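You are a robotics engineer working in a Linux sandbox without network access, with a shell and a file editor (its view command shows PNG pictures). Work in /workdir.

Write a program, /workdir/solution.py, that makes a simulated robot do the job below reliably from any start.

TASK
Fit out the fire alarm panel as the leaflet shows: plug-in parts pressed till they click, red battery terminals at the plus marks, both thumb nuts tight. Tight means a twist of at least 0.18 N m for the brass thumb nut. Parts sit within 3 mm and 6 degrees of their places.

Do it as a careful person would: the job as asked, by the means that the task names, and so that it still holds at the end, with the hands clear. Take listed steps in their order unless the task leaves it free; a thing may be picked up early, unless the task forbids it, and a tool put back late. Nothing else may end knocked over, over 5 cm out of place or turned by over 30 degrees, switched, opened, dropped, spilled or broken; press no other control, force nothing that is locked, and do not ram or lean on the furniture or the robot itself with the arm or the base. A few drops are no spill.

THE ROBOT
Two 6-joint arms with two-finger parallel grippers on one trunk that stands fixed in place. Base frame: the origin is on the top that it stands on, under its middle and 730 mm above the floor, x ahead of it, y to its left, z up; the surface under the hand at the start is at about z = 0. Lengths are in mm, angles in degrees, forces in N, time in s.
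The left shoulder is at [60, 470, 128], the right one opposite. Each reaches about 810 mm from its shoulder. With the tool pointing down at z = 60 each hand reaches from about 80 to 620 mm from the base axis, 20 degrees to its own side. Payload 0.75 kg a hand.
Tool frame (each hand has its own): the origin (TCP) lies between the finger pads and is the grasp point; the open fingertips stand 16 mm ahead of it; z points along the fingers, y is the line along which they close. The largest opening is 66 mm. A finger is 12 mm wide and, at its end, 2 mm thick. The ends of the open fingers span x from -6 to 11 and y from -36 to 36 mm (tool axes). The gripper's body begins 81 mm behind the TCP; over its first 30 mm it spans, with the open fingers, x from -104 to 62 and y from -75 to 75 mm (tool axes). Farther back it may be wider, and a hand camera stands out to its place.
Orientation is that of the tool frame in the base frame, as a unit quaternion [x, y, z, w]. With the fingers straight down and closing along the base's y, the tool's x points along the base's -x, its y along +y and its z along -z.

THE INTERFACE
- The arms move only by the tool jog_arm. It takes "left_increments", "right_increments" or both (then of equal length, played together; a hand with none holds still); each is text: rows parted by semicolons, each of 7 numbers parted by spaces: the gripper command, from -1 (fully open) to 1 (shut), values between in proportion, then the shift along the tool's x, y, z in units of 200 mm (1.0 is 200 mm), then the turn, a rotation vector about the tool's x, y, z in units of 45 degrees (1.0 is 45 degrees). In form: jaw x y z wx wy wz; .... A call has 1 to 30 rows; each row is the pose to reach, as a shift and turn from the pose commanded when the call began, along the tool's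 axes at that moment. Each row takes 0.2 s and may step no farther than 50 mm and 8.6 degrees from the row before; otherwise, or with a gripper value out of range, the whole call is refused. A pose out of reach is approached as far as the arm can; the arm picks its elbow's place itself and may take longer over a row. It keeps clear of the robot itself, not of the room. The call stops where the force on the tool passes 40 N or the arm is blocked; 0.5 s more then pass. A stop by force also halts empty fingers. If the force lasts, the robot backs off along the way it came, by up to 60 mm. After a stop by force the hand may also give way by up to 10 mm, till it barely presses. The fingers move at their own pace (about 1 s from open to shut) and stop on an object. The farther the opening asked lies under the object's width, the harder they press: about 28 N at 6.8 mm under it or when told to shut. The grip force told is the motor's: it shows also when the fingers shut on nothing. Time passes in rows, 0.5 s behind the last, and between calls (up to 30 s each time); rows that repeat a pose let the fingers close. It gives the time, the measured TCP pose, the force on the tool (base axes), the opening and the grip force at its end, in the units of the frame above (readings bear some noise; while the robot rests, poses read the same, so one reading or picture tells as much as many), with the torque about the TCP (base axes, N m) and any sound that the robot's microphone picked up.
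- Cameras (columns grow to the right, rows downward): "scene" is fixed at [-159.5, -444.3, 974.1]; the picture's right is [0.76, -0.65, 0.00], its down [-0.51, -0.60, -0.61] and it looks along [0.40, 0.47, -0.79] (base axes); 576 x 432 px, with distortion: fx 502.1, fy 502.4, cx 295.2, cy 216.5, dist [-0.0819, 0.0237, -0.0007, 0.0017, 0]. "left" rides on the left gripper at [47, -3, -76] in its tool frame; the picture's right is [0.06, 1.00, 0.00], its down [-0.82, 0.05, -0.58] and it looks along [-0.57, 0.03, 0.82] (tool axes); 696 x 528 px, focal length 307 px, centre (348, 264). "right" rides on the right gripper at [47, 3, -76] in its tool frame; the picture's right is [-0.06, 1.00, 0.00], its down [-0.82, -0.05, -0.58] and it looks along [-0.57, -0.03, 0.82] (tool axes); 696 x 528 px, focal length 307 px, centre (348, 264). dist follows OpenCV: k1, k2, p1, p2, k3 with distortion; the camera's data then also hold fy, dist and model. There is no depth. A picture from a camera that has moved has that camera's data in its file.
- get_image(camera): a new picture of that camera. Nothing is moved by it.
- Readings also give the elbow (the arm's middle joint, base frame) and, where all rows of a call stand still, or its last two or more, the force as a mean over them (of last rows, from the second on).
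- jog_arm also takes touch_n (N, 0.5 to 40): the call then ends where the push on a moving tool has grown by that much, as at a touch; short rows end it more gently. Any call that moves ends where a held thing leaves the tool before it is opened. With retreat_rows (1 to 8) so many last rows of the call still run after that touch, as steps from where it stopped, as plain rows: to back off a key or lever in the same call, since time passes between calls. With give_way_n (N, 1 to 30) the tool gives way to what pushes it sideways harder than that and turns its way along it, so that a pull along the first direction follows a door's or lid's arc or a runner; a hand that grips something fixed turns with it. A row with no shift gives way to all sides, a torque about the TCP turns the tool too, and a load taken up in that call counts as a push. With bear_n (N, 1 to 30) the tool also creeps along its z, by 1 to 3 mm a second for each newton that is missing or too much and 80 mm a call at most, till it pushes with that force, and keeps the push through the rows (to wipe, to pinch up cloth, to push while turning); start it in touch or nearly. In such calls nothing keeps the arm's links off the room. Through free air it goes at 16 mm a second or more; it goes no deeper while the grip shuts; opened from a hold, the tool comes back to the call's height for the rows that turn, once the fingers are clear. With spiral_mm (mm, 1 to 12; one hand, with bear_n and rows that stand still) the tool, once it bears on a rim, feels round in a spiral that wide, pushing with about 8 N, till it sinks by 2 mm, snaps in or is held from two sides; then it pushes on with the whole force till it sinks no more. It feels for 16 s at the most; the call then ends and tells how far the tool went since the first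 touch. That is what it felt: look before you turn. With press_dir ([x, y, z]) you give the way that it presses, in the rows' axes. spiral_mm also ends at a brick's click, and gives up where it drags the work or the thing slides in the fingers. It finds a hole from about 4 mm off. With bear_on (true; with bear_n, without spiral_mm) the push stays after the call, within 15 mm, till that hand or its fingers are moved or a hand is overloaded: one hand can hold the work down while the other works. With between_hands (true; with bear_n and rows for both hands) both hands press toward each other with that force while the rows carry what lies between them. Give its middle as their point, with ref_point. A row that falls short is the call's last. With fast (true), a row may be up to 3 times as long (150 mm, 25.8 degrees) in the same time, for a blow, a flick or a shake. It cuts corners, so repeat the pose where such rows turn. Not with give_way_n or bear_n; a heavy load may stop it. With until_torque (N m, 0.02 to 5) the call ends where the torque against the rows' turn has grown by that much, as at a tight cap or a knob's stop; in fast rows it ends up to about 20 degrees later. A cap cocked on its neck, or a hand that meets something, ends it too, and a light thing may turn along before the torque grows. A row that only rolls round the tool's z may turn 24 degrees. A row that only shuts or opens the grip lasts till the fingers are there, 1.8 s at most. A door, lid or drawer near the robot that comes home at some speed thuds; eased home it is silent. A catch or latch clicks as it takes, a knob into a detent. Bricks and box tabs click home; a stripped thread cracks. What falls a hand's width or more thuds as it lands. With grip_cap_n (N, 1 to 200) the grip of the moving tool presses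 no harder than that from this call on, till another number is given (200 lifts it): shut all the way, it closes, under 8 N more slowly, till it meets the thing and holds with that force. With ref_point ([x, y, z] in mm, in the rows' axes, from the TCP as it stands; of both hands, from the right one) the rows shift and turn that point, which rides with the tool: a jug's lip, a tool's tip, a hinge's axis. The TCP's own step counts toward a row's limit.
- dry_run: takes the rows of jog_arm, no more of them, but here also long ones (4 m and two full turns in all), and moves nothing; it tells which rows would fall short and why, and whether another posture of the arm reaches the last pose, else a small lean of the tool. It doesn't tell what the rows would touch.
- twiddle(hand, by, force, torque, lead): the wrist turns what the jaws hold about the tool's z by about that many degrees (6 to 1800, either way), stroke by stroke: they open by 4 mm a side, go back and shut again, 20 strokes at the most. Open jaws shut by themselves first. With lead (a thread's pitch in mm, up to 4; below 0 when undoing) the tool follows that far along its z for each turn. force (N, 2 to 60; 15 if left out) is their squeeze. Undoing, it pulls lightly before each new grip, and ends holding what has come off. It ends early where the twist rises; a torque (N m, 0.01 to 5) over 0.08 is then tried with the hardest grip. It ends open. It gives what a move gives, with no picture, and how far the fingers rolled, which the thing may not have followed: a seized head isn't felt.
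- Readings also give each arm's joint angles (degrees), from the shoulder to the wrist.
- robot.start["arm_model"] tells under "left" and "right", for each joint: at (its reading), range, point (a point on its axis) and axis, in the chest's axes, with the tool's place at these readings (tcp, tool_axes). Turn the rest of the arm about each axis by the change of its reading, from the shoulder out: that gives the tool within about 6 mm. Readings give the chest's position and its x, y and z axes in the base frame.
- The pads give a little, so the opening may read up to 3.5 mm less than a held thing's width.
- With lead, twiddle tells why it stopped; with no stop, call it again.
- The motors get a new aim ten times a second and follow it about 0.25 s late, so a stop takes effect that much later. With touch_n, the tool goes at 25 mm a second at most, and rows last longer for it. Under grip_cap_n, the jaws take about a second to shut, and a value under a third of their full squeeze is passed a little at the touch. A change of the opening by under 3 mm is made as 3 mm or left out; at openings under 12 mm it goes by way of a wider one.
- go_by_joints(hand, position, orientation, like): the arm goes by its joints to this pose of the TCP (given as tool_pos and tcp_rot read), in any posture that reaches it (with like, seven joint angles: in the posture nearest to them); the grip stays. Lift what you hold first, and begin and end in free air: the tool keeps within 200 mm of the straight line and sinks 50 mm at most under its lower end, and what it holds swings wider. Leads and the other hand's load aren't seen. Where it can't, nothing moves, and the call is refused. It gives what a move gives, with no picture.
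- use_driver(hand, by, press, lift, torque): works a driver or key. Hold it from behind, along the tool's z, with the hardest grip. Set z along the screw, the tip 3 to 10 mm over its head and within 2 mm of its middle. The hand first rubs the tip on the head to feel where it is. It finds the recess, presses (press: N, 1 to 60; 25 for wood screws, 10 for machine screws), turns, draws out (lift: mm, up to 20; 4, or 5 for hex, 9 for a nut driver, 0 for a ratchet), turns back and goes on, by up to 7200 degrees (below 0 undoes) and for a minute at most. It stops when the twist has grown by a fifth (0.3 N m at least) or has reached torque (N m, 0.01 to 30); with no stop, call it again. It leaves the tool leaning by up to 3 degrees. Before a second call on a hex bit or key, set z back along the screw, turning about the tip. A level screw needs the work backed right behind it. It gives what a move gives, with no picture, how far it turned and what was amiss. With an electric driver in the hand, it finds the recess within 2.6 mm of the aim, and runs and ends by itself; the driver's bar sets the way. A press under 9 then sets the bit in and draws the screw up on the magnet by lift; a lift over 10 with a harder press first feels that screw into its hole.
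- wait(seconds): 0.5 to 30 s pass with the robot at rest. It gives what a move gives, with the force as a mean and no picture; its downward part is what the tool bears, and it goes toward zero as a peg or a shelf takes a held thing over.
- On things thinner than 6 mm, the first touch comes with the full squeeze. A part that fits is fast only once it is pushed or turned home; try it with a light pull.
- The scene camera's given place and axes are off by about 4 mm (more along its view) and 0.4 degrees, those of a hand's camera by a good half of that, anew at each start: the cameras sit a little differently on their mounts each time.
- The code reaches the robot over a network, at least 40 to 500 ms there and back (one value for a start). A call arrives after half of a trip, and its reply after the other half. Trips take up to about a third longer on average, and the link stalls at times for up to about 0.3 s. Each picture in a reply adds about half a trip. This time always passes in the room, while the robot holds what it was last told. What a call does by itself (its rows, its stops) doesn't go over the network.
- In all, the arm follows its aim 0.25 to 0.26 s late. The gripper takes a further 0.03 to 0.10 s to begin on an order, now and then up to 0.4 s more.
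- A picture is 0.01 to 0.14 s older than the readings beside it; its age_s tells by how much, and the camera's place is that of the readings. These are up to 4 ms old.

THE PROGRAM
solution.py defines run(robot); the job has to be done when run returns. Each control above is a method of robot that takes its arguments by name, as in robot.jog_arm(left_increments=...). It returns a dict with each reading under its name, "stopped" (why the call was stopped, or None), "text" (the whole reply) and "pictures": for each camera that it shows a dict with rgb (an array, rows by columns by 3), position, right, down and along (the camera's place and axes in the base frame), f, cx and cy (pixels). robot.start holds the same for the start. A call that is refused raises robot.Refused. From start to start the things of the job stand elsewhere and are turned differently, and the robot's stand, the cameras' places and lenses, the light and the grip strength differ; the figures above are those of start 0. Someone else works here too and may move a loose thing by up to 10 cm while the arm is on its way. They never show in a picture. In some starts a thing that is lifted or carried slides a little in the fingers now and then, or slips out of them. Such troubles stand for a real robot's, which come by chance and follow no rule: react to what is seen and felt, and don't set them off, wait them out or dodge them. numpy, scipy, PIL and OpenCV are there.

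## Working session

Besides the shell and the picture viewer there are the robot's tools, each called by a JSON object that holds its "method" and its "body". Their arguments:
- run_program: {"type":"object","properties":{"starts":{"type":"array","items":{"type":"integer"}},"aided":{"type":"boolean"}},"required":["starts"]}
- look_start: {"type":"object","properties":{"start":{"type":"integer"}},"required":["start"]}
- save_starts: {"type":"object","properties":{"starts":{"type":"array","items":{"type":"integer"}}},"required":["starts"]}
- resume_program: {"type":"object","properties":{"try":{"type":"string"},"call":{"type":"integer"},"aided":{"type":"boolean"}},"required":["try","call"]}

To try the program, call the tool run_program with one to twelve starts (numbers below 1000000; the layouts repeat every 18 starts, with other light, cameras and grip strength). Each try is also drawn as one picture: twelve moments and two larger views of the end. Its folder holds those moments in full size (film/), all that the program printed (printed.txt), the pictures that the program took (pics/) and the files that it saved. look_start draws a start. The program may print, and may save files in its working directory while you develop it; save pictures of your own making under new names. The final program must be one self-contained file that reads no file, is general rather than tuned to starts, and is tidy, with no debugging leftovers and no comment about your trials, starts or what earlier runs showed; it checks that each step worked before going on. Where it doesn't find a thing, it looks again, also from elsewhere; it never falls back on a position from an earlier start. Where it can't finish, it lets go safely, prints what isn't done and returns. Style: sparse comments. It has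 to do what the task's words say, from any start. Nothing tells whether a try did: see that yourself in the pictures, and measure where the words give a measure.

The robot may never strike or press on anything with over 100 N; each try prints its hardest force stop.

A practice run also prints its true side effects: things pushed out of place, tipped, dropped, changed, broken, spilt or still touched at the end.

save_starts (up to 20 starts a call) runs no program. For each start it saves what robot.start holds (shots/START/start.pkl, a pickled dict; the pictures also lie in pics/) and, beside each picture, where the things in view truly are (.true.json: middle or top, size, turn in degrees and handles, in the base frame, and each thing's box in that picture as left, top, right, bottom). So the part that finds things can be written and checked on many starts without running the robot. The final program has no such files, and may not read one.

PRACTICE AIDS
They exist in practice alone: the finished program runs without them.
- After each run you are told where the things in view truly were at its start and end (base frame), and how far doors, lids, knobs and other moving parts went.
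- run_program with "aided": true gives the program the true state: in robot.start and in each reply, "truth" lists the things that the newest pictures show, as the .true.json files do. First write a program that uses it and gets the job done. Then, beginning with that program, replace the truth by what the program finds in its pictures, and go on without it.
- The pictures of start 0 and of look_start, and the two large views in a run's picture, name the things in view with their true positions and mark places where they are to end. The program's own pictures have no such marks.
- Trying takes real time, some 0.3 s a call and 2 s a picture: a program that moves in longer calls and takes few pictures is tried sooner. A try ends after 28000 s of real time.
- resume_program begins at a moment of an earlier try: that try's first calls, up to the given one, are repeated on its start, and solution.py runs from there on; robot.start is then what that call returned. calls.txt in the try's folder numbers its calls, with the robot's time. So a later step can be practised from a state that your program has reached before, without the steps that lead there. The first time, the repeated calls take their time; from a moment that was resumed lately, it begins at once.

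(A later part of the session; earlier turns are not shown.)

```bash
cd /workdir && cat src/00_geometry.py src/10_things.py src/20_edges.py
```

```text
"""Fits out the fire alarm panel. Lengths in mm, angles in degrees, poses as 4x4 matrices."""
import collections
import copy
import functools
import itertools
import os, pickle  # DBG

import cv2
import numpy as np
from scipy.spatial.transform import Rotation

np.set_printoptions(suppress=True, linewidth=200, precision=2)  # DBG
DBG = dict(file=None, pics=[], time=0.0, calls=0)  # DBG
def log(*a):  # DBG
    if DBG['file']: print('%.0f/%d' % (DBG['time'], DBG['calls']), *a, file=DBG['file'], flush=True)  # DBG


class Trouble(Exception):
    """A step went wrong and has to be tried again."""


# ---------------------------------------------------------------- geometry

def pose(axes=np.eye(3), place=(0, 0, 0)):
    T = np.eye(4)
    T[:3, :3], T[:3, 3] = axes, place
    return T


def shift(x=0.0, y=0.0, z=0.0):
    return pose(place=(x, y, z))


def turn(axis, angle):
    i, j = {'x': (1, 2), 'y': (2, 0), 'z': (0, 1)}[axis]
    T = np.eye(4)
    T[i, i] = T[j, j] = np.cos(np.radians(angle))
    T[j, i] = np.sin(np.radians(angle))
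    T[i, j] = -T[j, i]
    return T


def inv(T):
    return pose(T[:3, :3].T, -T[:3, :3].T @ T[:3, 3])


def carry(T, points):
    return np.asarray(points, float) @ T[:3, :3].T + T[:3, 3]


def nudge(T, twist):
    """Shifts a pose and turns it about its own origin, both in the outer axes."""
    return pose(Rotation.from_rotvec(twist[3:], degrees=True).as_matrix() @ T[:3, :3], T[:3, 3] + twist[:3])


def offset(A, B):
    """The twist that nudges B into A."""
    return np.r_[A[:3, 3] - B[:3, 3], Rotation.from_matrix(A[:3, :3] @ B[:3, :3].T).as_rotvec(degrees=True)]


def size(v):
    return float(np.linalg.norm(v))


def unit(v):
    return v / (np.linalg.norm(v, axis=-1, keepdims=True) + 1e-12)


def heading(v):
    return float(np.degrees(np.arctan2(v[1], v[0])))


def wrap(angle, period=360):
    return (angle + period / 2) % period - period / 2


DOWN = turn('y', 180)


def pointing(place, yaw=0.0, lean=0.0):
    """A tool pose, fingers down; the camera faces along yaw, and lean swings the fingers that way."""
    return shift(*place) @ turn('z', yaw) @ turn('y', -lean) @ DOWN


def rectangle(x, y, a, b):
    return np.array([x, y]) + np.array([[-a, -b], [a, -b], [a, b], [-a, b]]) / 2


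def circle(x, y, diameter, sides=16):
    a = np.arange(sides) * 2 * np.pi / sides
    return np.array([x, y]) + np.c_[np.cos(a), np.sin(a)] * diameter / 2


class Solid:
    """A convex body between two rings of corners."""

    def __init__(self, low, high, colour):
        self.low, self.high, self.colour = low, high, colour
        self.corners = np.r_[low, high]
        cap = np.cross(high[1] - high[0], high[2] - high[1])
        normals = unit(np.r_[np.cross(np.roll(low, -1, 0) - low, high - low), [cap, cap]])
        anchors = np.r_[low, high[:1], low[:1]]
        self.normals = normals * np.sign(((anchors - self.corners.mean(0)) * normals).sum(1))[:, None]
        self.levels = (self.normals * anchors).sum(1)
        self.edges = np.stack([np.r_[high, low, low], np.r_[np.roll(high, -1, 0), np.roll(low, -1, 0), high]], 1)

    def moved(self, T):
        return Solid(carry(T, self.low), carry(T, self.high), self.colour)

    def depth(self, points):
        """How far points lie inside (negative outside)."""
        return (self.levels - points @ self.normals.T).min(-1)


def prism(outline, z0, z1, colour=(0, 0, 0)):
    ones = np.ones(len(outline))
    return Solid(np.c_[outline, z0 * ones], np.c_[outline, z1 * ones], colour)


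def frame(x, y, a, b, wall, z0, z1, colour):
    sides = [rectangle(x + s * (a + wall) / 2, y, wall, b + 2 * wall) for s in (-1, 1)]
    sides += [rectangle(x, y + s * (b + wall) / 2, a, wall) for s in (-1, 1)]
    return [prism(side, z0, z1, colour) for side in sides]


def ring(x, y, inner, outer, z0, z1, colour, sides=12):
    a, b = circle(x, y, inner, sides), circle(x, y, outer, sides)
    return [prism(np.array([a[i - 1], b[i - 1], b[i], a[i]]), z0, z1, colour) for i in range(sides)]


# ---------------------------------------------------------------- the panel and the hand
# The work frame is the panel's: origin on the table under its middle, x toward the plus marks, z up.

TABLE = np.array([130.0, 130.0, 130.0])
BLACK, CLEAR, BRASS, BOARD, PAPER = (30, 30, 30), (108, 115, 122), (140, 110, 33), (45, 90, 55), (175, 170, 160)
FLOOR_TOP, BOARD_TOP, BLOCK_TOP, RIM_TOP, STUD_TOP = 4.1, 9.8, 15.3, 21.8, 74.0
SOCKET_DEPTH, FOOT, BATTERY_TOP, BAR_THICKNESS = 5.5, 6.25, 52.0, 9.7
ZONES = {'blue': (12, (50, 82, 149)), 'green': (52, (52, 121, 66)),
         'yellow': (92, (187, 147, 42)), 'red': (132, (159, 50, 47))}
FUSES = {'brown': (74, (106, 68, 49)), 'orange': (102, (187, 92, 40)), 'purple': (130, (92, 58, 134))}
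RELAYS, BAYS, STUDS = (28, -13), (-80, -125), (-50, -155)


def panel_solids():
    solids = [prism(rectangle(0, 0, 194, 324), 0, FLOOR_TOP, (150, 145, 130)),
              prism(rectangle(0, 60, 179.6, 187.8), FLOOR_TOP, BOARD_TOP, BOARD),
              prism(rectangle(-58, 102, 32.8, 78.6), BOARD_TOP, BLOCK_TOP, (52, 48, 50))]
    solids += frame(0, 0, 193.8, 323.8, 3.1, 0, RIM_TOP, (175, 170, 155))
    solids += ring(12, -20, 14.5, 21.7, BOARD_TOP, BLOCK_TOP, (180, 180, 175))
    for y, colour in ZONES.values():
        solids += frame(55, y, 43.7, 15.7, 2.4, BOARD_TOP, BLOCK_TOP, colour)
        solids += frame(-2, y, 12.7, 18.7, 2.3, BOARD_TOP, BLOCK_TOP, BLACK)
    for y, colour in FUSES.values():
        solids += frame(-58, y, 20.6, 10.6, 2.4, BLOCK_TOP, BLOCK_TOP + SOCKET_DEPTH, colour)
    for y in RELAYS:
        solids += frame(-58, y, 25.7, 18.7, 2.3, BOARD_TOP, BLOCK_TOP, BLACK)
    for y in BAYS:
        solids += frame(0, y, 98.6, 25.7, 2.8, FLOOR_TOP, BLOCK_TOP, BLACK)
        solids += [prism(rectangle(x, y, 17.7, 17.7), FLOOR_TOP, FLOOR_TOP + 0.1, colour)
                   for x, colour in ((68, (150, 40, 35)), (-68, (40, 40, 40)))]
    return solids


class Kind:
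    """A sort of loose part. Its own frame: origin in the middle of its underside, x along it, z up."""

    def __init__(self, name, extent, solids, count=1, light=(0.55, 1.25), sheen=75, tolerance=5, foot=0.0):
        self.name, self.extent, self.count, self.light, self.sheen = name, np.array(extent, float), count, light, sheen
        self.solids, self.foot, self.round = solids, foot, extent[0] == extent[1]
        self.centre, self.tolerance = np.array([0, 0, extent[2] / 2]), tolerance

    def alike(self, T):
        """The poses that look the same as this one."""
        return [T @ turn('z', a) for a in range(0, 360, 30 if self.round else 360 if self is BATTERY else 180)]

    def resting(self, up):
        """Its pose on the table at the origin when its own direction `up` points upward."""
        R = {(0, 0, 1): np.eye(4), (0, 0, -1): turn('x', 180), (0, 1, 0): turn('x', 90), (0, -1, 0): turn('x', -90),
             (1, 0, 0): turn('y', -90), (-1, 0, 0): turn('y', 90)}[up]
        return shift(z=abs(self.extent @ up) / 2) @ R @ shift(*-self.centre)


def plug_in(name, a, b, h, colour, count=1, dots=(), **look):
    """Edges are rounded off, so a part looks a little smaller than it is."""
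    if a == b:
        body, foot = circle(0, 0, a - 0.4, 20), circle(0, 0, 13.8, 20)
    else:
        body, foot = rectangle(0, 0, a - 0.3, b - 0.5), rectangle(0, 0, a - 3.4, b - 3.1)
    solids = [prism(body, FOOT, h - 0.3, colour), prism(foot, 0.1, FOOT, (40, 40, 40))]
    solids += [prism(circle(x, 0, 6.4, 12), h - 0.3, h - 0.1, shade) for x, shade in dots]
    return Kind(name, (a, b, h), solids, count, foot=FOOT, **look)


PLUG = plug_in('terminal plug', 21, 15, 21, (72, 143, 87), 4, [(x, (135, 135, 138)) for x in (-5, 5)])
FUSE = {name: plug_in(name + ' fuse', 23, 12, 21, colour) for name, (_, colour) in FUSES.items()}
BUZZER = plug_in('buzzer', 22, 22, 26, (42, 42, 42), 1, [(0, (170, 138, 58))], light=(0.4, 1.7), sheen=5)
RELAY = plug_in('relay', 28, 21, 36, (177, 175, 169), 2, light=(0.8, 1.45), sheen=5, tolerance=9)
MODULE = {name: plug_in(name + ' zone module', 46, 18, 40, colour) for name, (_, colour) in ZONES.items()}
COVER = Kind('fuse cover', (84, 38, 31), [prism(rectangle(0, 0, 83.5, 37.5), 0, 30.5, CLEAR)])
BATTERY = Kind('battery', (97, 24, BATTERY_TOP),
               [prism(rectangle(0, 0, 96.4, 23.6), 0, BATTERY_TOP, (82, 82, 86))]
               + [prism(rectangle(x, 0, 16.3, 18), BATTERY_TOP, BATTERY_TOP + 0.2, colour)
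                  for x, colour in ((37, (160, 52, 49)), (-37, (45, 45, 45)))], 2, (0.7, 1.35), 5)
BAR = Kind('clamp bar', (123, 18, BAR_THICKNESS),
           [prism(rectangle(0, 0, 122.4, 17.8), 0, 9.5, (156, 54, 51))]
           + [prism(circle(x, 0, 7.2, 12), -0.05, 9.55, (75, 30, 28)) for x in (-52.5, 52.5)])
NUT = Kind('thumb nut', (26, 26, 18),
           [prism(circle(0, 0, 26.2, 20), 4.5, 17.7, BRASS), prism(circle(0, 0, 14, 16), 0.05, 4.5, BRASS),
            prism(circle(0, 0, 6.6, 12), 0, 17.75, (40, 30, 15))],
           2, (0.5, 2.2), tolerance=8)
KINDS = [PLUG, *FUSE.values(), *MODULE.values(), NUT, BAR, RELAY, BATTERY, BUZZER, COVER]

UPRIGHT = (0, 0, 1)

# The job in the leaflet's order: a kind and its place.
SEATS = ([(PLUG, shift(-2, y, BOARD_TOP) @ turn('z', 90)) for y, _ in ZONES.values()]
         + [(FUSE[name], shift(-58, y, BLOCK_TOP)) for name, (y, _) in FUSES.items()]
         + [(BUZZER, shift(12, -20, BOARD_TOP))]
         + [(RELAY, shift(-58, y, BOARD_TOP)) for y in RELAYS[::-1]]
         + [(MODULE[name], shift(55, y, BOARD_TOP)) for name, (y, _) in ZONES.items()]
         + [(COVER, shift(-58, 102, BOARD_TOP) @ turn('z', 90))]
         + [(BATTERY, shift(0, y, FLOOR_TOP)) for y in BAYS]
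         + [(BAR, shift(0, np.mean(STUDS), FLOOR_TOP + BATTERY_TOP) @ turn('z', 90))]
         + [(NUT, shift(0, y, FLOOR_TOP + BATTERY_TOP + BAR_THICKNESS)) for y in STUDS])


class Thing:
    def __init__(self, kind, T, quality=1.0, distance=1e3):
        self.kind, self.pose, self.quality, self.distance = kind, T, quality, distance
        self.fitted, self.askew, self.misses = False, False, 0

    @property
    def centre(self):
        return carry(self.pose, self.kind.centre)

    @property
    def up(self):
        axis = int(np.abs(self.pose[2, :3]).argmax())
        return tuple(int(np.sign(self.pose[2, axis])) * (i == axis) for i in range(3))

    def lay(self, T):
        """Takes the pose on the table that is nearest to this one."""
        self.pose, self.askew = T, False
        rest = self.kind.resting(self.up)
        self.pose = shift(*self.centre[:2]) @ turn('z', heading((T @ inv(rest))[:3, 0])) @ rest
        return self

    def solids(self):
        return [solid.moved(self.pose) for solid in self.kind.solids]

    def box(self):
        half = self.kind.extent / 2
        return self.pose @ shift(*self.kind.centre), half, half[0] * self.kind.round


# A finger's cross-sections along the tool's z: z, x from, x to, inner face, outer face.
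FINGER = [(16, -2.8, 7.4, 0.2, 1.9), (-14, -13.7, 12.6, 3.3, 16.9), (-33, -27, 24, 5, 24), (-52, -26, 24, 7, 25)]
TIP = np.array([2.3, 0.0, 16.0])


def finger_solids(gap, pieces=3):
    solids = []
    for side in (-1, 1):
        rings = [np.array([[x, side * (gap / 2 + y), z] for x, y in ((x0, y0), (x1, y0), (x1, y1), (x0, y1))], float)
                 for z, x0, x1, y0, y1 in FINGER]
        solids += [Solid(rings[i], rings[i + 1], BLACK) for i in range(pieces)]
    return solids


# ---------------------------------------------------------------- fitting models to pictures

class View:
    """A hand camera's picture, with the pose that it is believed to have."""

    def __init__(self, picture, camera, mount, gap):
        self.camera, self.mount, self.gap = camera, mount, gap
        self.f, self.centre = picture['f'], np.array([picture['cx'], picture['cy']], float)
        self.image = picture['rgb'].astype(np.float32)
        self.height, self.width = self.image.shape[:2]
        self.free = ~self.covered([solid.moved(self.tool) for solid in finger_solids(gap)], 4, True)

    @property
    def tool(self):
        return self.camera @ inv(self.mount)

    @property
    def eye(self):
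        return self.camera[:3, 3]

    def table_tint(self):
        """The camera's colour cast, from the grey table to the sides of the robot."""
        uv = np.stack(np.meshgrid(np.arange(2, self.width, 5), np.arange(2, self.height, 5)), -1).reshape(-1, 2)
        x, y, _ = self.at_height(uv, 0).T
        uv = uv[self.free[uv[:, 1], uv[:, 0]] & (x > 120) & (x < 560) & (np.abs(y) < 540) & (np.abs(y) > 240)]
        colours = self.image[uv[:, 1], uv[:, 0]]
        return np.median(colours / (colours.mean(1, keepdims=True) + 1), 0) if len(uv) > 300 else np.ones(3)

    def balance(self, tint):
        """Scales the picture so that the table has its usual grey."""
        small = cv2.resize(self.image, None, fx=0.125, fy=0.125, interpolation=cv2.INTER_AREA) / tint
        level = small.mean(2)
        greys = level[(np.ptp(small, axis=2) < 0.04 * level) & (level > 75)]
        gain = TABLE[0] / np.percentile(greys, 60) if len(greys) > 250 else 0.95
        self.image *= (np.clip(gain, 0.55, 1.6) / tint).astype(np.float32)
        self.soft = cv2.GaussianBlur(self.image, (0, 0), 0.9)
        small, level = small * np.clip(gain, 0.55, 1.6), level * np.clip(gain, 0.55, 1.6)
        weight = ((np.ptp(small, axis=2) < 0.06 * level) & (level > 75) & (level < 155)).astype(float)[..., None]
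        local = (cv2.GaussianBlur(small * weight, (0, 0), 6) + 0.01 * TABLE) \
            / (cv2.GaussianBlur(weight, (0, 0), 6)[..., None] + 0.01)
        self.even = self.soft * cv2.resize(TABLE / local, (self.width, self.height)).astype(np.float32)

    def project(self, points):
        seen = carry(inv(self.camera), points)
        return seen[..., :2] / np.maximum(seen[..., 2:], 1.0) * self.f + self.centre

    def rays(self, pixels):
        flat = (np.asarray(pixels, float) - self.centre) / self.f
        return np.concatenate([flat, np.ones_like(flat[..., :1])], -1) @ self.camera[:3, :3].T

    def at_height(self, pixels, z):
        rays = self.rays(pixels)
        return self.eye + rays * (z - self.eye[2]) / np.minimum(rays[..., 2:], -1e-3)

    def shows(self, points, margin=5):
        uv = self.project(points)
        inside = ((uv >= margin) & (uv < np.array([self.width, self.height]) - margin)).all(-1)
        inside &= carry(inv(self.camera), points)[..., 2] > 15
        cell = np.where(inside[..., None], uv, 0).astype(int)
        return inside & self.free[cell[..., 1], cell[..., 0]]

    def covered(self, solids, grow=0, to_bottom=False):
        mask = np.zeros((self.height, self.width), np.uint8)
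        for solid in solids:
            if carry(inv(self.camera), solid.corners)[:, 2].max() < 15:
                continue
            uv = np.clip(self.project(solid.corners), -4000, 4000)
            if to_bottom:
                uv = np.r_[uv, np.c_[uv[len(uv) // 2:, 0], np.full(len(uv) // 2, self.height)]]
            cv2.fillConvexPoly(mask, cv2.convexHull(np.round(uv).astype(np.int32)), 1)
        return cv2.dilate(mask, np.ones((2 * grow + 1,) * 2, np.uint8)) > 0

    def box(self, points, grow=0):
        uv = self.project(points)
        return uv.min(0) - grow, uv.max(0) + grow

    def scenery(self, solids, low=(0, 0), high=(696, 528)):
        """A model of those solids that reach into this part of the picture."""
        boxes = [self.box(solid.corners) for solid in solids]
        solids = [solid for solid, (a, b) in zip(solids, boxes) if (a < high).all() and (b > low).all()]
        return Model(solids) if solids else None

    def sees(self, points, solids, margin=5):
        """Which points show in the picture and are hidden by none of the solids."""
        shown, scenery = self.shows(points, margin), self.scenery(solids)
        if scenery and shown.any():
            depth = carry(inv(self.camera), points[shown])[:, 2]
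            shown[shown] = scenery.cast(self, np.eye(4), self.project(points[shown]))[2] > depth - 3
        return shown

    def sample(self, pixels, image=None):
        grid = np.asarray(pixels, np.float32).reshape(len(pixels), -1, 2)
        values = cv2.remap(self.image if image is None else image, grid, None, cv2.INTER_LINEAR,
                           borderMode=cv2.BORDER_REPLICATE)
        return values.reshape(*np.shape(pixels)[:-1], -1)


class Model:
    """Solids whose edges can be looked for in a picture."""

    def __init__(self, solids):
        self.solids = solids
        counts = [len(s.levels) for s in solids]
        self.first = np.cumsum([0] + counts[:-1])
        self.owner = np.repeat(np.arange(len(solids)), counts)
        self.normals = np.vstack([s.normals for s in solids]).astype(np.float32)
        self.levels = np.concatenate([s.levels for s in solids]).astype(np.float32)
        self.colours = np.array([s.colour for s in solids], float)[self.owner]
        self.opaque = np.array([s.colour != CLEAR for s in solids])[self.owner]
        self.edges = np.vstack([s.edges for s in solids])
        self.edge_owner = np.repeat(np.arange(len(solids)), [len(s.edges) for s in solids])
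        self.corners = np.vstack([s.corners for s in solids])

    def cast(self, view, T, pixels):
        """The solid (or -1), the face and the depth seen at these pixels."""
        slope = (view.rays(pixels) @ T[:3, :3]).astype(np.float32) @ self.normals.T
        slope[np.abs(slope) < 1e-9] = 1e-9
        reach = (self.levels - self.normals @ carry(inv(T), view.eye).astype(np.float32)) / slope
        entries = np.where(slope < 0, reach, -1e9)
        enter = np.maximum.reduceat(entries, self.first, 1)
        leave = np.minimum.reduceat(np.where(slope > 0, reach, 1e9), self.first, 1)
        enter = np.where((enter < leave) & (enter > 0), enter, 1e9)
        solid, depth = enter.argmin(1), enter.min(1)
        face = np.where(self.owner == solid[:, None], entries, -2e9).argmax(1)
        return np.where(depth < 1e8, solid, -1), face, depth

    def shades(self, T):
        return self.colours * (1 - 0.42 * self.opaque * np.clip(1 - self.normals @ T[2, :3], 0, 1))[:, None]

    def marks(self, view, T, spacing, scenery=None):
        """Visible points on the edges: place, normal in the picture, colour step, solids on both sides."""
        start, along = self.edges[:, 0], self.edges[:, 1] - self.edges[:, 0]
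        ends = np.clip(view.project(carry(T, self.edges)), -700, 1400)
        length = np.linalg.norm(ends[:, 1] - ends[:, 0], axis=1)
        count = np.maximum(np.round(length / spacing), length > spacing / 2).astype(int)
        edge = np.repeat(np.arange(len(count)), count)
        part = (np.arange(len(edge)) - np.repeat(np.cumsum(count) - count, count) + 0.5) / count[edge]
        points = start[edge] + along[edge] * part[:, None]
        keep = view.shows(carry(T, points))
        points, edge = points[keep], edge[keep]
        uv = view.project(carry(T, points))
        normal = unit(view.project(carry(T, points + 0.01 * along[edge])) - uv)[:, ::-1] * [-1, 1]
        depth = carry(inv(view.camera) @ T, points)[:, 2]
        own, clear, step, sides = False, True, 0, []
        for side in (-1, 1):
            solid, face, seen = self.cast(view, T, uv + 0.6 * side * normal)
            colour = np.where(solid[:, None] < 0, TABLE, self.shades(T)[face])
            own = own | (solid == self.edge_owner[edge]) & (np.abs(seen - depth) < 3)
            if scenery:
                _, face, other = scenery.cast(view, np.eye(4), uv + 1.5 * side * normal)
                colour = np.where((other < seen - 3)[:, None], scenery.shades(np.eye(4))[face], colour)
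                seen = np.minimum(seen, other + 1)
            clear, step = clear & (seen > depth - 3), step + side * colour
            sides.append(solid)
        keep = own & clear & (np.linalg.norm(step, axis=1) > 12)
        return points[keep], normal[keep], step[keep], np.stack(sides, 1)[keep]


def find_edges(view, pixels, normals, steps, reach, signed):
    """The shift along each normal to the edge that fits the colour step best, and its weight."""
    run = np.arange(-reach - 1, reach + 1.01, 0.5)
    line = pixels[:, None] + normals[:, None] * run[:, None]
    tangent = (normals[:, ::-1] * [1, -1])[:, None]
    profile = sum(view.sample(line + tangent * k) for k in (-1.5, 0, 1.5)) / 3
    change, run = profile[:, 3:] - profile[:, :-3], (run[3:] + run[:-3]) / 2
    gain = np.where(signed[:, None], (change * unit(steps)[:, None]).sum(2), np.linalg.norm(change, axis=2))
    peak = (gain[:, 1:-1] >= gain[:, 2:]) & (gain[:, 1:-1] > gain[:, :-2])
    score = np.where(peak, gain[:, 1:-1] * (1 - 0.5 * (run[1:-1] / reach) ** 2), -1)
    best, row = score.argmax(1) + 1, np.arange(len(pixels))
    a, b, c = gain[row, best - 1], gain[row, best], gain[row, best + 1]
    found = (score.max(1) > 3.5) & (b > 0.1 * signed * np.linalg.norm(steps, axis=1))
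    moves = run[best] + 0.5 * np.clip((a - c) / (2 * (a - 2 * b + c) - 1e-9), -0.5, 0.5)
    return moves, np.where(found, np.minimum(b / 25, 1), 0)


class Fit:
    """A model's pose refined on a picture's edges, under a Gaussian prior on its twist from the guess."""

    def __init__(self, model, view, guess, spread, reaches=(6, 4, 2.5, 2), spacing=5, scenery=None, choose=None):
        spread = np.asarray(spread, float)
        prior = np.linalg.inv(spread) if spread.ndim == 2 else np.diag(spread ** -2)
        self.pose, self.share, self.count, self.information, marked = guess, 0.0, 0, np.zeros((6, 6)), None
        for reach in reaches:
            if marked is None or np.abs(offset(self.pose, marked) / [4, 4, 4, 2, 2, 2]).max() > 1:
                marked = self.pose
                points, normals, steps, sides = model.marks(view, marked, spacing, scenery)
                use, signed = choose(points, steps, sides) if choose else (np.ones(len(points), bool),) * 2
                points, normals, steps, sides, signed = (a[use] for a in (points, normals, steps, sides, signed))
            if len(points) < 8:
                self.share, self.count = 0.0, 0
                return
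            pixels = view.project(carry(self.pose, points))
            moves, strength = find_edges(view, pixels, normals, steps, reach, signed)
            goal = (pixels * normals).sum(1) + moves
            for softness in (1.0, 0.5, 0.33, 0.33):
                world = carry(self.pose, points)
                seen = carry(inv(view.camera), world)
                miss = goal - (view.project(world) * normals).sum(1)
                pull = np.c_[normals, -(normals * seen[:, :2]).sum(1) / seen[:, 2]] * view.f / seen[:, 2:]
                pull = pull @ view.camera[:3, :3].T
                J = np.c_[pull, np.radians(np.cross(world - self.pose[:3, 3], pull))]
                weight = 2.5 * strength / (1 + (miss / (softness * reach)) ** 2) ** 2
                self.information = J.T @ (J * weight[:, None])
                wish = J.T @ (weight * miss) + prior @ offset(guess, self.pose)
                self.pose = nudge(self.pose, np.linalg.solve(self.information + prior, wish))
            self.points, self.sides, self.count = points, sides, len(points)
            self.matched = (strength > 0) & (np.abs(miss) < 1)
            self.share = float(self.matched.mean())


def best_of(model, view, guesses, reach, spacing=14):
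    """Among poses, each slid over the picture by up to reach pixels, the one that lies best on edges."""
    soft = cv2.GaussianBlur(view.image, (0, 0), 1.5)
    slopes = np.concatenate([cv2.Sobel(soft, -1, 1, 0), cv2.Sobel(soft, -1, 0, 1)], 2) * view.free[..., None] / 8
    points, normals, steps, _ = model.marks(view, guesses[0], spacing)
    if len(points) < 20:
        return guesses[0]
    wanted = np.c_[unit(steps) * normals[:, :1], unit(steps) * normals[:, 1:]].astype(np.float32)
    slides = np.array(list(itertools.product(np.arange(-reach, reach + 1, 2), repeat=2)))
    found = []
    for guess in guesses:
        pixels = np.round(view.project(carry(guess, points))).astype(int)
        cell = np.clip(pixels + slides[:, None], 0, [view.width - 1, view.height - 1])
        score = np.clip((slopes[cell[..., 1], cell[..., 0]] * wanted).sum(2), -6, 6).mean(1)
        found.append((score.max(), guess, slides[score.argmax()]))
    _, guess, slide = max(found, key=lambda item: item[0])
    middle = carry(guess, points).mean(0)
    return shift(*(view.at_height(view.project(middle) + slide, middle[2]) - middle)) @ guess
```

```bash
cd /workdir && cat src/25_detect.py src/27_held.py src/28_askew.py
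```

```text
# ---------------------------------------------------------------- recognising loose parts

def likeness(rgb, colour, light, sheen=0.0, tolerance=4.0):
    """How well pixels fit a surface of this colour under some light in that range, from 0 to 1."""
    colour = np.array(colour, np.float32)
    level, hue = rgb.mean(-1), colour - colour.mean()
    tinge = rgb - level[..., None]
    lit = np.clip(tinge @ hue / (hue @ hue) if size(hue) > 20 else level / colour.mean(), *light)
    rest = level - lit * colour.mean()
    rest -= np.clip(rest, -5 - sheen / 4, sheen)
    off = ((tinge - lit[..., None] * hue) ** 2).sum(-1) / (tolerance + 0.13 * lit * size(hue)) ** 2
    return np.exp(-0.5 * (off + (rest / 6) ** 2))


def surface(rgb, kind, solid, facing_up, shade=1.0):
    if kind is COVER:
        blue = (rgb[..., 2] - rgb[..., 0]) / (rgb.mean(-1) + 1)
        tinted = np.clip((blue - 0.015) / 0.04, 0, 1) * likeness(rgb, solid.colour, (0.5, 1.3), 0, 12)
        return np.maximum(tinted, 0.8 * (rgb.min(-1) > 185))
    if max(solid.colour) < 80 and solid is not kind.solids[0]:
        return likeness(rgb, solid.colour, (0.25, 1.9 if facing_up else 1.3), 5, 6)
    if kind is NUT and facing_up:
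        glare = (rgb[..., 1] > 195) & (rgb[..., 0] - rgb[..., 2] > 55)
        return np.maximum(likeness(rgb, solid.colour, (shade * kind.light[0], kind.light[1]), kind.sheen, kind.tolerance), glare)
    light = kind.light if facing_up else (0.27 * kind.light[0], 0.7 * kind.light[1] - 0.25 * (kind is RELAY))
    sheen = kind.sheen if solid is kind.solids[0] else 60
    return likeness(rgb, solid.colour, (shade * light[0], light[1]), sheen if facing_up else 0.6 * sheen, kind.tolerance)


def bare(rgb, kind):
    return 1 - surface(rgb, kind, kind.solids[0], True) if kind is COVER else likeness(rgb, TABLE, (0.6, 1.1), 0, 5)


class Patch:
    """A piece of a picture round a place, with the evidence for each of a kind's surfaces."""

    def __init__(self, view, kind, place, slack, solids, shade=1.0):
        self.view, self.kind, self.model = view, kind, Model(kind.solids)
        radius = size(kind.extent) / 2
        cube = np.array(list(itertools.product((-1, 1), repeat=3))) * 0.8
        inner, outer = view.box(place + cube * (radius + 2)), view.box(place + cube * (radius + 2 + slack))
        self.step = max(np.sqrt(np.prod(inner[1] - inner[0])) / (46 if radius < 40 else 80), 1)
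        self.rim = int(np.clip((inner[0] - outer[0]).max() / self.step, 1, 40))
        count = np.minimum(((inner[1] - inner[0]) / self.step).astype(int), 160) + 2 * self.rim
        self.pixels = inner[0] + (np.stack(np.meshgrid(*map(np.arange, count)), -1) - self.rim) * self.step
        self.scenery = view.scenery(solids, *outer)
        self.shown = view.sample(self.pixels, np.pad(view.free[1:-1, 1:-1], 1).astype(np.float32))[..., 0] > 0.5
        ground = self.shown.copy()
        if self.scenery:
            depth = self.scenery.cast(view, np.eye(4), self.pixels.reshape(-1, 2))[2].reshape(ground.shape)
            ground &= depth > 1e8
            self.shown &= depth > carry(inv(view.camera), place)[2] - 3
        rgb = view.sample(self.pixels, view.soft)
        greys = rgb[ground & (np.ptp(rgb, axis=2) < 0.09 * rgb.mean(2)) & (rgb.mean(2) > 68)]
        self.rgb = rgb = rgb * (TABLE / np.median(greys, 0) if len(greys) > 0.15 * ground.size else np.ones(3))
        self.likes = np.array([surface(rgb, kind, solid, up, shade) for solid in kind.solids for up in (False, True)])
        other = np.maximum(bare(rgb, kind), 0.35)
        gains = self.likes - other
        self.gains = (np.concatenate([gains, -np.maximum(gains[:2].max(0), 0)[None] * ground]) * self.shown)

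    def window(self, maps):
        return maps[..., self.rim:-self.rim, self.rim:-self.rim]

    def labels(self, T):
        """Which surface each pixel of the window would show; the last label is a band round the part."""
        pixels = self.pixels[self.rim:-self.rim, self.rim:-self.rim]
        solid, face, _ = self.model.cast(self.view, T, pixels.reshape(-1, 2))
        labels = np.where(solid < 0, -1, 2 * solid + (self.model.normals @ T[2, :3] > 0.7)[face])
        labels = labels.reshape(pixels.shape[:2])
        band = cv2.dilate((labels >= 0).astype(np.uint8), np.ones((7, 7), np.uint8)) > 0
        return np.where(band & (labels < 0), len(self.gains) - 1, labels)

    def slide(self, T, level):
        """The best score within the slack, and the pose that has it: as high as before, or as far from the camera."""
        labels = self.labels(T)
        scores = sum(cv2.matchTemplate(gain.astype(np.float32), (labels == i).astype(np.float32), cv2.TM_CCORR)
                     for i, gain in enumerate(self.gains))
        row, column = np.unravel_index(scores.argmax(), scores.shape)
        centre = carry(T, self.kind.centre)
        pixel = self.view.project(centre) + (np.array([column, row]) - self.rim) * self.step
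        place = self.view.at_height(pixel, centre[2]) if level else \
            self.view.eye + unit(self.view.rays(pixel)) * size(centre - self.view.eye)
        return scores.max(), shift(*(place - centre)) @ T

    def judge(self, T):
        """The score, the share of the part that looks right, the share of it in view, and the spill round it."""
        labels, shown = self.labels(T), self.window(self.shown)
        body, band = (labels >= 0) & (labels < len(self.likes)), labels == len(self.likes)
        gains = np.take_along_axis(self.window(self.gains), np.maximum(labels, 0)[None], 0)[0] * (labels >= 0)
        likes = np.take_along_axis(self.window(self.likes), np.clip(labels, 0, len(self.likes) - 1)[None], 0)[0]
        core = (cv2.erode(body.astype(np.uint8), np.ones((3, 3), np.uint8)) > 0) & shown
        if core.sum() < 12:
            return 0, 0, 0, 1
        return gains.sum(), likes[core].mean(), shown[body].mean(), -gains[band].mean()


def rests_of(kind):
    if kind is BAR:
        return [(UPRIGHT, 180), ((0, 1, 0), 180)]
    if kind is BATTERY:
        return [(up, 360) for up in (UPRIGHT, (0, 1, 0), (1, 0, 0), (-1, 0, 0))]
    if kind is COVER:
        return [(UPRIGHT, 180)]
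    if kind.round:
        return [(UPRIGHT, 1), ((0, 1, 0), 360), ((0, 0, -1), 1)]
    return [(UPRIGHT, 180), ((0, 1, 0), 360), ((1, 0, 0), 360), ((0, 0, -1), 180)]


def locate(view, kind, guesses, slack, solids, spread=(4, 4, 1.0, 0.4, 0.4, 6), level=True):
    """The part near one of the guessed poses, or None."""
    place = np.mean([carry(T, kind.centre) for T in guesses], 0)
    patch = Patch(view, kind, place, slack, solids)
    centred, found = Model([solid.moved(shift(*-kind.centre)) for solid in kind.solids]), []
    ranked, tried = sorted((patch.slide(T, level) for T in guesses), key=lambda item: -item[0]), collections.Counter()
    for score, T in ranked:
        up = Thing(kind, T).up
        if score <= 0 or tried[up] > 2 or score < (0.8 if tried[up] else 0.6) * ranked[0][0]:
            continue
        tried[up] += 1
        reaches = np.maximum(np.array([3, 2, 1.2, 1, 1]) * patch.step, 2).round()
        fit = Fit(centred, view, T @ shift(*kind.centre), spread, reaches, max(patch.step * 1.5, 2.5), patch.scenery)
        T = fit.pose @ shift(*-kind.centre)
        score, right, shown, spill = patch.judge(T)
        found.append((score * fit.share, T, fit.share, right, shown, spill))
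    DBG['last'] = (0, 0, 0, 0, patch, guesses[0], [])  # DBG
    if not found:
        return None
    _, T, share, right, shown, spill = max(found, key=lambda item: item[0])
    DBG['last'] = (share, right, shown, spill, patch, T, [f[0] for f in found])  # DBG
    if share < 0.55 or right < 0.5 or shown < 0.55 or spill > (0.3 if kind is BATTERY else 0.17):
        return None
    return Thing(kind, T, share * right * shown * (1 - spill), size(view.eye - place))


def blobs(view, kind, ground):
    """Places where the kind's colour shows in about the right amount."""
    ground = ground[::2, ::2]
    rgb, mask = view.even[::2, ::2][ground], np.zeros(ground.shape, np.uint8)
    mask[ground] = np.maximum(*(surface(rgb, kind, kind.solids[0], up) for up in (False, True))) - bare(rgb, kind) > 0.4
    _, _, stats, middles = cv2.connectedComponentsWithStats(cv2.morphologyEx(mask, cv2.MORPH_OPEN, np.ones((2, 2), np.uint8)))
    a, b, c = sorted(kind.extent)
    for area, middle in zip(stats[1:, 4], middles[1:] * 2):
        place = view.at_height(middle, a * 0.7)
        ray = carry(inv(view.camera), place)
        area *= (2 * ray[2] / view.f) ** 2 * ray[2] / size(ray)
        if 0.25 * a * c < area < 1.3 * (a * b + b * c + a * c) and size(ray) < 420:
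            yield place


def search(view, kind, place, solids):
    step = 7.5 if kind.extent[0] > 60 else 15
    guesses = [shift(*place[:2]) @ turn('z', yaw) @ kind.resting(up)
               for up, span in rests_of(kind) for yaw in np.arange(0, span, step)]
    DBG['searches'] = DBG.get('searches', 0) + 1  # DBG
    return locate(view, kind, guesses, 8 + 0.2 * kind.extent[0], solids)


def any_edge(points, steps, sides):
    return np.ones(len(points), bool), np.zeros(len(points), bool)


def by_outline(view, kind, expected, pivot, axis, angles, slides, spread, scenery=None):
    """Turns and slides a part in the pivot's frame till it lies on edges; returns its pose and how sure that is.

    Close to the hand a part is in its shadow, so edges of either sign count.
    """
    points, normals, _, _ = Model(kind.solids).marks(view, expected, 4, scenery)
    if len(points) < 20:
        return expected, 0.0
    soft = cv2.GaussianBlur(np.sqrt(view.image + 10), (0, 0), 1.1)
    slopes = np.concatenate([cv2.Sobel(soft, -1, 1, 0), cv2.Sobel(soft, -1, 0, 1)], 2)
    local, slides, found = carry(inv(pivot) @ expected, points), np.array(list(itertools.product(*slides))), []
    weights = 1 / ((normals @ normals.T) ** 4).sum(1)
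    for angle in angles:
        places = carry(pivot, carry(turn(axis, angle), local) + slides[:, None])
        cell = np.clip(np.round(view.project(places)).astype(int), 0, [view.width - 1, view.height - 1])
        slope = slopes[cell[..., 1], cell[..., 0]]
        across = np.linalg.norm(slope[..., :3] * normals[:, :1] + slope[..., 3:] * normals[:, 1:], axis=2)
        along = np.linalg.norm(slope[..., :3] * normals[:, 1:] - slope[..., 3:] * normals[:, :1], axis=2)
        scores = np.clip((across - along) / 1.2, 0, 1) @ weights / weights.sum()
        scores -= 0.08 * np.minimum(np.hypot(np.linalg.norm(slides / [3, 3, 5], axis=1), angle / 6), 1.5)
        found.append((scores.max(), angle, slides[scores.argmax()]))
    score, angle, slide = max(found, key=lambda item: item[0])
    start = shift(*slide) @ turn(axis, angle) @ inv(pivot) @ expected
    axes = np.kron(np.eye(2), pivot[:3, :3])
    fit = Fit(Model([solid.moved(start) for solid in kind.solids]), view, pivot, axes @ np.diag(np.square(spread)) @ axes.T,
              (3, 2, 2), 3, scenery, any_edge)
    DBG['held'] = (score, angle, slide, fit.share)  # DBG
    return fit.pose @ start, fit.share * score


def in_fingers(view, kind, expected):
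    """How a part sits in the hand, and how sure that is."""
    found, slides = [], (np.arange(-8, 8.1, 0.5), (-0.6, 0, 0.6), np.arange(-9, 9.1, 0.75))
    for sunk in (0, 13):
        found.append(by_outline(view, kind, shift(z=-sunk) @ view.tool @ expected, view.tool @ shift(*(TIP - [0, 0, 6])), 'y',
                                np.arange(-21, 22, 3), slides, (1.5, 0.4, 1.5, 0.5, 1.5, 0.5)))
        if found[0][1] > 0.45:
            break
    T, sure = max(found, key=lambda item: item[1])
    return inv(view.tool) @ T, sure


def sits_alike(before, view, kind, held):
    """Whether the markings of a held part lie just where they did in an earlier picture."""
    inside = before.covered(Thing(kind, before.tool @ held).solids()) & before.free
    inside = cv2.erode(inside.astype(np.uint8), np.ones((9, 9), np.uint8)) > 0
    greys = [np.log(image.mean(2) + 10) for image in (before.image, view.image)]
    marks = [(cv2.GaussianBlur(grey, (0, 0), 1.2) - cv2.GaussianBlur(grey, (0, 0), 2))[inside] for grey in greys]
    return inside.sum() > 100 and np.corrcoef(marks)[0, 1] > 0.65


def confirm(view, kind, expected, solids, slack=11):
    """A part close under the hand, if it stands about as expected, or None."""
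    centre, run = carry(expected, kind.centre), np.arange(-slack, slack + 0.1, 0.65)
    scenery = view.scenery(solids, *view.box(corners_of(Thing(kind, expected).box()), 60))
    angles = [0] if kind.round and abs(expected[2, 2]) > 0.9 else np.arange(-4, 5) * min(3, 150 / kind.extent[0])
    T, sure = max((by_outline(view, kind, shift(z=z) @ expected, shift(*centre), 'z', angles, (run, run, [0]),
                              (1.5, 1.5, 1, 0.4, 0.4, 2), scenery) for z in ((0, 3.2) if kind is COVER else (0,))),
                  key=lambda found: found[1])
    right = Patch(view, kind, carry(T, kind.centre), 1, solids, shade=0.5).judge(T)[1]
    DBG['conf'] = (sure, 1, right, T)  # DBG
    if sure * (right + 0.3) > 0.16 if kind is COVER else min(sure, right) > 0.52 or sure > 0.64 and right > 0.28:
        return Thing(kind, T, sure * max(right, 0.55), size(centre - view.eye))
    return None


def by_red_mark(view, T):
    """Of the poses that give a battery this outline, the one whose red terminal mark lies on red."""
    red = view.soft[..., 0] - view.soft[..., 1:].max(2) > 0.2 * view.soft[..., 0] + 5
    red = cv2.dilate(red.astype(np.float32), np.ones((9, 9), np.uint8))
    mark, about = BATTERY.solids[1].high, shift(*BATTERY.centre)

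    def score(P):
        points = carry(P, mark.mean(0) + 0.6 * (mark - mark.mean(0)))
        shown = view.shows(points) & (unit(view.eye - points) @ P[:3, 2] > 0.1)
        return (view.sample(view.project(points), red)[:, 0] - 0.3) @ shown

    return max([T] + [T @ about @ turn(axis, 180) @ inv(about) for axis in 'zxy'], key=score)


def recognise(view, thing, solids):
    """The part close under the hand, as expected or turned end for end, or None."""
    about = shift(*thing.centre)
    rivals = [about @ turn('z', 180) @ inv(about) @ thing.pose] if thing.up[2] == 0 or thing.kind is BATTERY else \
        [thing.pose @ shift(z=thing.kind.extent[2]) @ turn('x', 180)] if thing.kind.foot or thing.kind is NUT else []
    seen, *others = (confirm(view, thing.kind, T, solids) for T in (thing.pose, *rivals))
    seen = next((other for other in others if other and (not seen or other.quality > 1.1 * seen.quality)), seen)
    if seen and thing.kind is BATTERY:
        nearest = min((seen.pose, shift(*seen.centre) @ turn('z', 180) @ shift(*-seen.centre) @ seen.pose),
                      key=lambda T: size(offset(T, thing.pose)[3:]))
        seen.pose = by_red_mark(view, nearest)
    return seen
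# ---------------------------------------------------------------- parts that have fallen and lie askew

def face_points(solid, count):
    """Points spread over a solid, with the normal at each and the area that it stands for."""
    span, middle, k = np.ptp(solid.corners, axis=0), solid.corners.mean(0), np.arange(count) + 0.5
    z, a = 1 - 2 * k / count, k * np.pi * (3 - np.sqrt(5))
    rays = np.c_[np.sqrt(1 - z * z) * np.cos(a), np.sqrt(1 - z * z) * np.sin(a), z] * span
    heights = solid.levels - solid.normals @ middle
    slants = rays @ solid.normals.T / heights
    face, reach = slants.argmax(1), 1 / slants.max(1)
    return middle + rays * reach[:, None], solid.normals[face], reach ** 3 * span.prod() * 4 * np.pi / count / heights[face]


def edge_points(solid, spacing):
    """Points along a solid's edges, with the piece of edge that each stands for and the normals on both sides of it."""
    along, sides = solid.edges[:, 1] - solid.edges[:, 0], np.arange(len(solid.low))
    faces = np.r_[sides, sides, sides], np.r_[sides * 0 - 2, sides * 0 - 1, np.roll(sides, 1)]
    counts = np.ceil(np.linalg.norm(along, axis=1) / spacing).astype(int)
    edge, share = np.array([(i, k + 0.5) for i, count in enumerate(counts) for k in range(count)]).T
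    edge = edge.astype(int)
    pieces = (along / counts[:, None])[edge]
    return solid.edges[edge, 0] + pieces * share[:, None], pieces, *(solid.normals[face[edge]] for face in faces)


class Evidence:
    """What in a picture speaks for a part of some kind, beyond the things that are known to stand there."""

    def __init__(self, view, kind, solids):
        self.view, self.kind, self.scenery = view, kind, view.scenery(solids + [prism(rectangle(0, 0, 2e3, 2e3), -1, 0, tuple(TABLE))])
        pixels = np.stack(np.meshgrid(np.arange(0, view.width, 3), np.arange(0, view.height, 3)), -1)
        solid, _, depth = (np.array(a).repeat(3, 0).repeat(3, 1)[:view.height, :view.width]
                           for a in zip(*(self.scenery.cast(view, np.eye(4), row + 1) for row in pixels)))
        self.depth = depth * np.pad(view.free[1:-1, 1:-1], 1)
        palette, codes = np.unique([s.colour for s in self.scenery.solids], axis=0, return_inverse=True)
        known = np.full(depth.shape, 0.35)
        for code, colour in enumerate(map(tuple, palette)):
            near = cv2.dilate((codes[solid] == code).astype(np.uint8), np.ones((3, 3), np.uint8)) > 0
            light = (0.2, 0.6) if colour == BOARD else (0.3, 1.05)
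            known[near] = np.maximum(known[near], colour == PAPER or likeness(view.soft[near], colour, light, 50, 4))
        self.parts, self.neck = [], kind.solids[0].low[0, 2]
        for solid in kind.solids[:1 + bool(self.neck)]:
            side, top = (surface(view.soft, kind, solid, up, 0.7) for up in (False, True))
            self.parts.append((np.array([side, np.maximum(side, top), top]) - known, face_points(solid, 100 if self.parts else 250),
                               edge_points(solid, size(kind.extent) / 10)))
        soft = cv2.GaussianBlur(np.sqrt(view.image + 10), (0, 0), 1.3)
        slopes = ((cv2.Sobel(soft, -1, 1, 0) + 1j * cv2.Sobel(soft, -1, 0, 1)) ** 2).sum(2)
        self.edges = -slopes / (abs(slopes) + 1)

    def cells(self, points):
        """The place of each point in the picture, its row and column, and whether it shows there."""
        pixels = self.view.project(points)
        column, row = np.moveaxis(np.clip(np.round(pixels), 0, [self.view.width - 1, self.view.height - 1]).astype(int), -1, 0)
        return pixels @ [1, 1j], row, column, (points - self.view.eye) @ self.view.camera[:3, 2] < self.depth[row, column] + 3

    def near(self, points):
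        """How much of the kind's colour shows round these points."""
        _, row, column, shown = self.cells(points)
        gains = np.maximum(self.parts[0][0][1], -0.15) * (self.depth > 0)
        return np.maximum(cv2.GaussianBlur(gains, (0, 0), 0.4 * np.median(self.kind.extent))[row, column], 0) * shown

    def score(self, axes, centres):
        """For many poses of the part's middle: how well colours and outline fit, in units of area."""
        eyes, total = np.einsum('nij,ni->nj', axes, self.view.eye - centres)[:, None] + self.kind.centre, 0

        def seen(points, lower):
            place, row, column, shown = self.cells((points - self.kind.centre) @ axes.transpose(0, 2, 1) + centres[:, None])
            rays = unit(eyes - points)
            if self.neck:
                reach = (self.neck + (0.1 if lower else -2) - points[:, 2:]) / (rays[..., 2:] + 1e-9)
                shown &= self.kind.solids[1 - lower].depth(points + rays * np.maximum(reach, 0)) < 0
            return place, row, column, shown, rays

        for lower, (gains, (points, normals, areas), (marks, pieces, one, other)) in enumerate(self.parts):
            _, row, column, shown, rays = seen(points, lower)
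            lit = np.digitize(axes[:, 2] @ normals.T, (0.3, 0.9))
            total += (np.maximum((rays * normals).sum(2), 0) * shown * gains[lit, row, column]) @ areas
            place, row, column, shown, rays = seen(marks, lower)
            along = self.cells((marks + pieces - self.kind.centre) @ axes.transpose(0, 2, 1) + centres[:, None])[0] - place
            shown &= (rays * one).sum(2) * (rays * other).sum(2) < 0
            fits = (self.edges[row, column] * along.conj() ** 2).real / (abs(along) ** 2 + 1e-9) - 0.3
            total += 0.15 * size(self.kind.extent) * (fits * shown * np.linalg.norm(np.cross(rays, pieces), axis=2)).sum(1)
        return total


def climb(evidence, seed):
    """Poses of a part's middle near the seed, each improved by random steps; the best first."""
    kind, dice = evidence[0].kind, np.random.default_rng(0)
    rests = np.array([(turn('z', yaw) @ kind.resting(up))[:3, :3] for up, span in rests_of(kind) for yaw in range(0, span, 10)])
    axes = np.r_[rests[dice.integers(len(rests), size=1200)], Rotation.random(600, random_state=0).as_matrix()]
    centres, scores = np.tile(seed, (len(axes), 1)), np.full(len(axes), -np.inf)
    for scale, count in [(1, 1800), (1, 200), (0.8, 80), (0.7, 50)] + [(scale, 24) for scale in np.geomspace(0.7, 0.1, 10)]:
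        best, tries = np.argsort(-scores)[:count], 900 // count + 1
        axes, centres, scores = axes[best], centres[best], scores[best]
        steps = dice.normal(size=(count * tries, 6)) * dice.uniform(0.2, 1, (count * tries, 1)) * scale
        new_axes = Rotation.from_rotvec(steps[:, 3:] * 16, degrees=True).as_matrix() @ axes.repeat(tries, 0)
        new_centres = centres.repeat(tries, 0) + steps[:, :3] * 0.14 * size(kind.extent)
        new = sum(view.score(new_axes, new_centres) for view in evidence)
        best = new.reshape(count, tries).argmax(1) + np.arange(count) * tries
        better = new[best] > scores
        axes[better], centres[better], scores[better] = (a[best[better]] for a in (new_axes, new_centres, new))
    return [pose(axes[i], centres[i]) for i in np.argsort(-scores)]


def settle_on_edges(evidence, T):
    """Refines the pose of a part's middle in all pictures at once; also returns the share of its edges that is found."""
    kind, spread = evidence[0].kind, np.array([2, 2, 2, 5, 5, 5.0])
    model = Model([solid.moved(shift(*-kind.centre)) for solid in kind.solids])
    for reaches in ((7, 5), (4, 3), (3, 2), (2, 2)):
        fits = [Fit(model, item.view, T, spread, reaches, 3, item.scenery, any_edge) for item in evidence]
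        information = sum(fit.information for fit in fits) + np.diag(spread ** -2)
        T = nudge(T, np.linalg.solve(information, sum(fit.information @ offset(fit.pose, T) for fit in fits)))
    return T, sum(fit.share * fit.count for fit in fits) / max(sum(fit.count for fit in fits), 1)


def find_askew(views, kind, place, solids):
    """The part near that place, however it lies, or None."""
    if len(views) < 2:
        return None
    evidence, run, found = [Evidence(view, kind, solids) for view in views], np.arange(-150, 151, 4.0), []
    grid = np.stack(np.meshgrid(run + place[0], run + place[1], np.arange(8, 75, 4.0)), -1).reshape(-1, 3)
    hints = np.sort([item.near(grid) for item in evidence], 0)[-2:].prod(0)
    for _ in range(3):
        seed = grid[hints.argmax()]
        hints[np.linalg.norm(grid - seed, axis=1) < 0.3 * size(kind.extent)] = 0
        for T, flip in itertools.product(climb(evidence, seed)[:2], (np.eye(4), shift(z=evidence[0].neck) @ turn('x', 180))):
            T, share = settle_on_edges(evidence, T @ flip)
            score = sum(item.score(T[None, :3, :3], T[None, :3, 3])[0] for item in evidence)
            found.append((share * score / (kind.extent @ np.roll(kind.extent, 1)), share, T))
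    score, share, T = max(found, key=lambda item: item[0])
    if kind.round:
        T = T @ turn('z', heading(T[2]) - 90 * (abs(T[2, 2]) < 0.7))
    thing = Thing(kind, T @ shift(*-kind.centre), share)
    thing.askew = True
    DBG['askew'] = (score, share, 0, thing.pose, thing.pose, evidence)  # DBG
    log('   askew', kind.name, '%.2f %.2f' % (score, share), thing.centre, thing.pose[2, :3])  # DBG
    return thing if score > 0.2 else None
```

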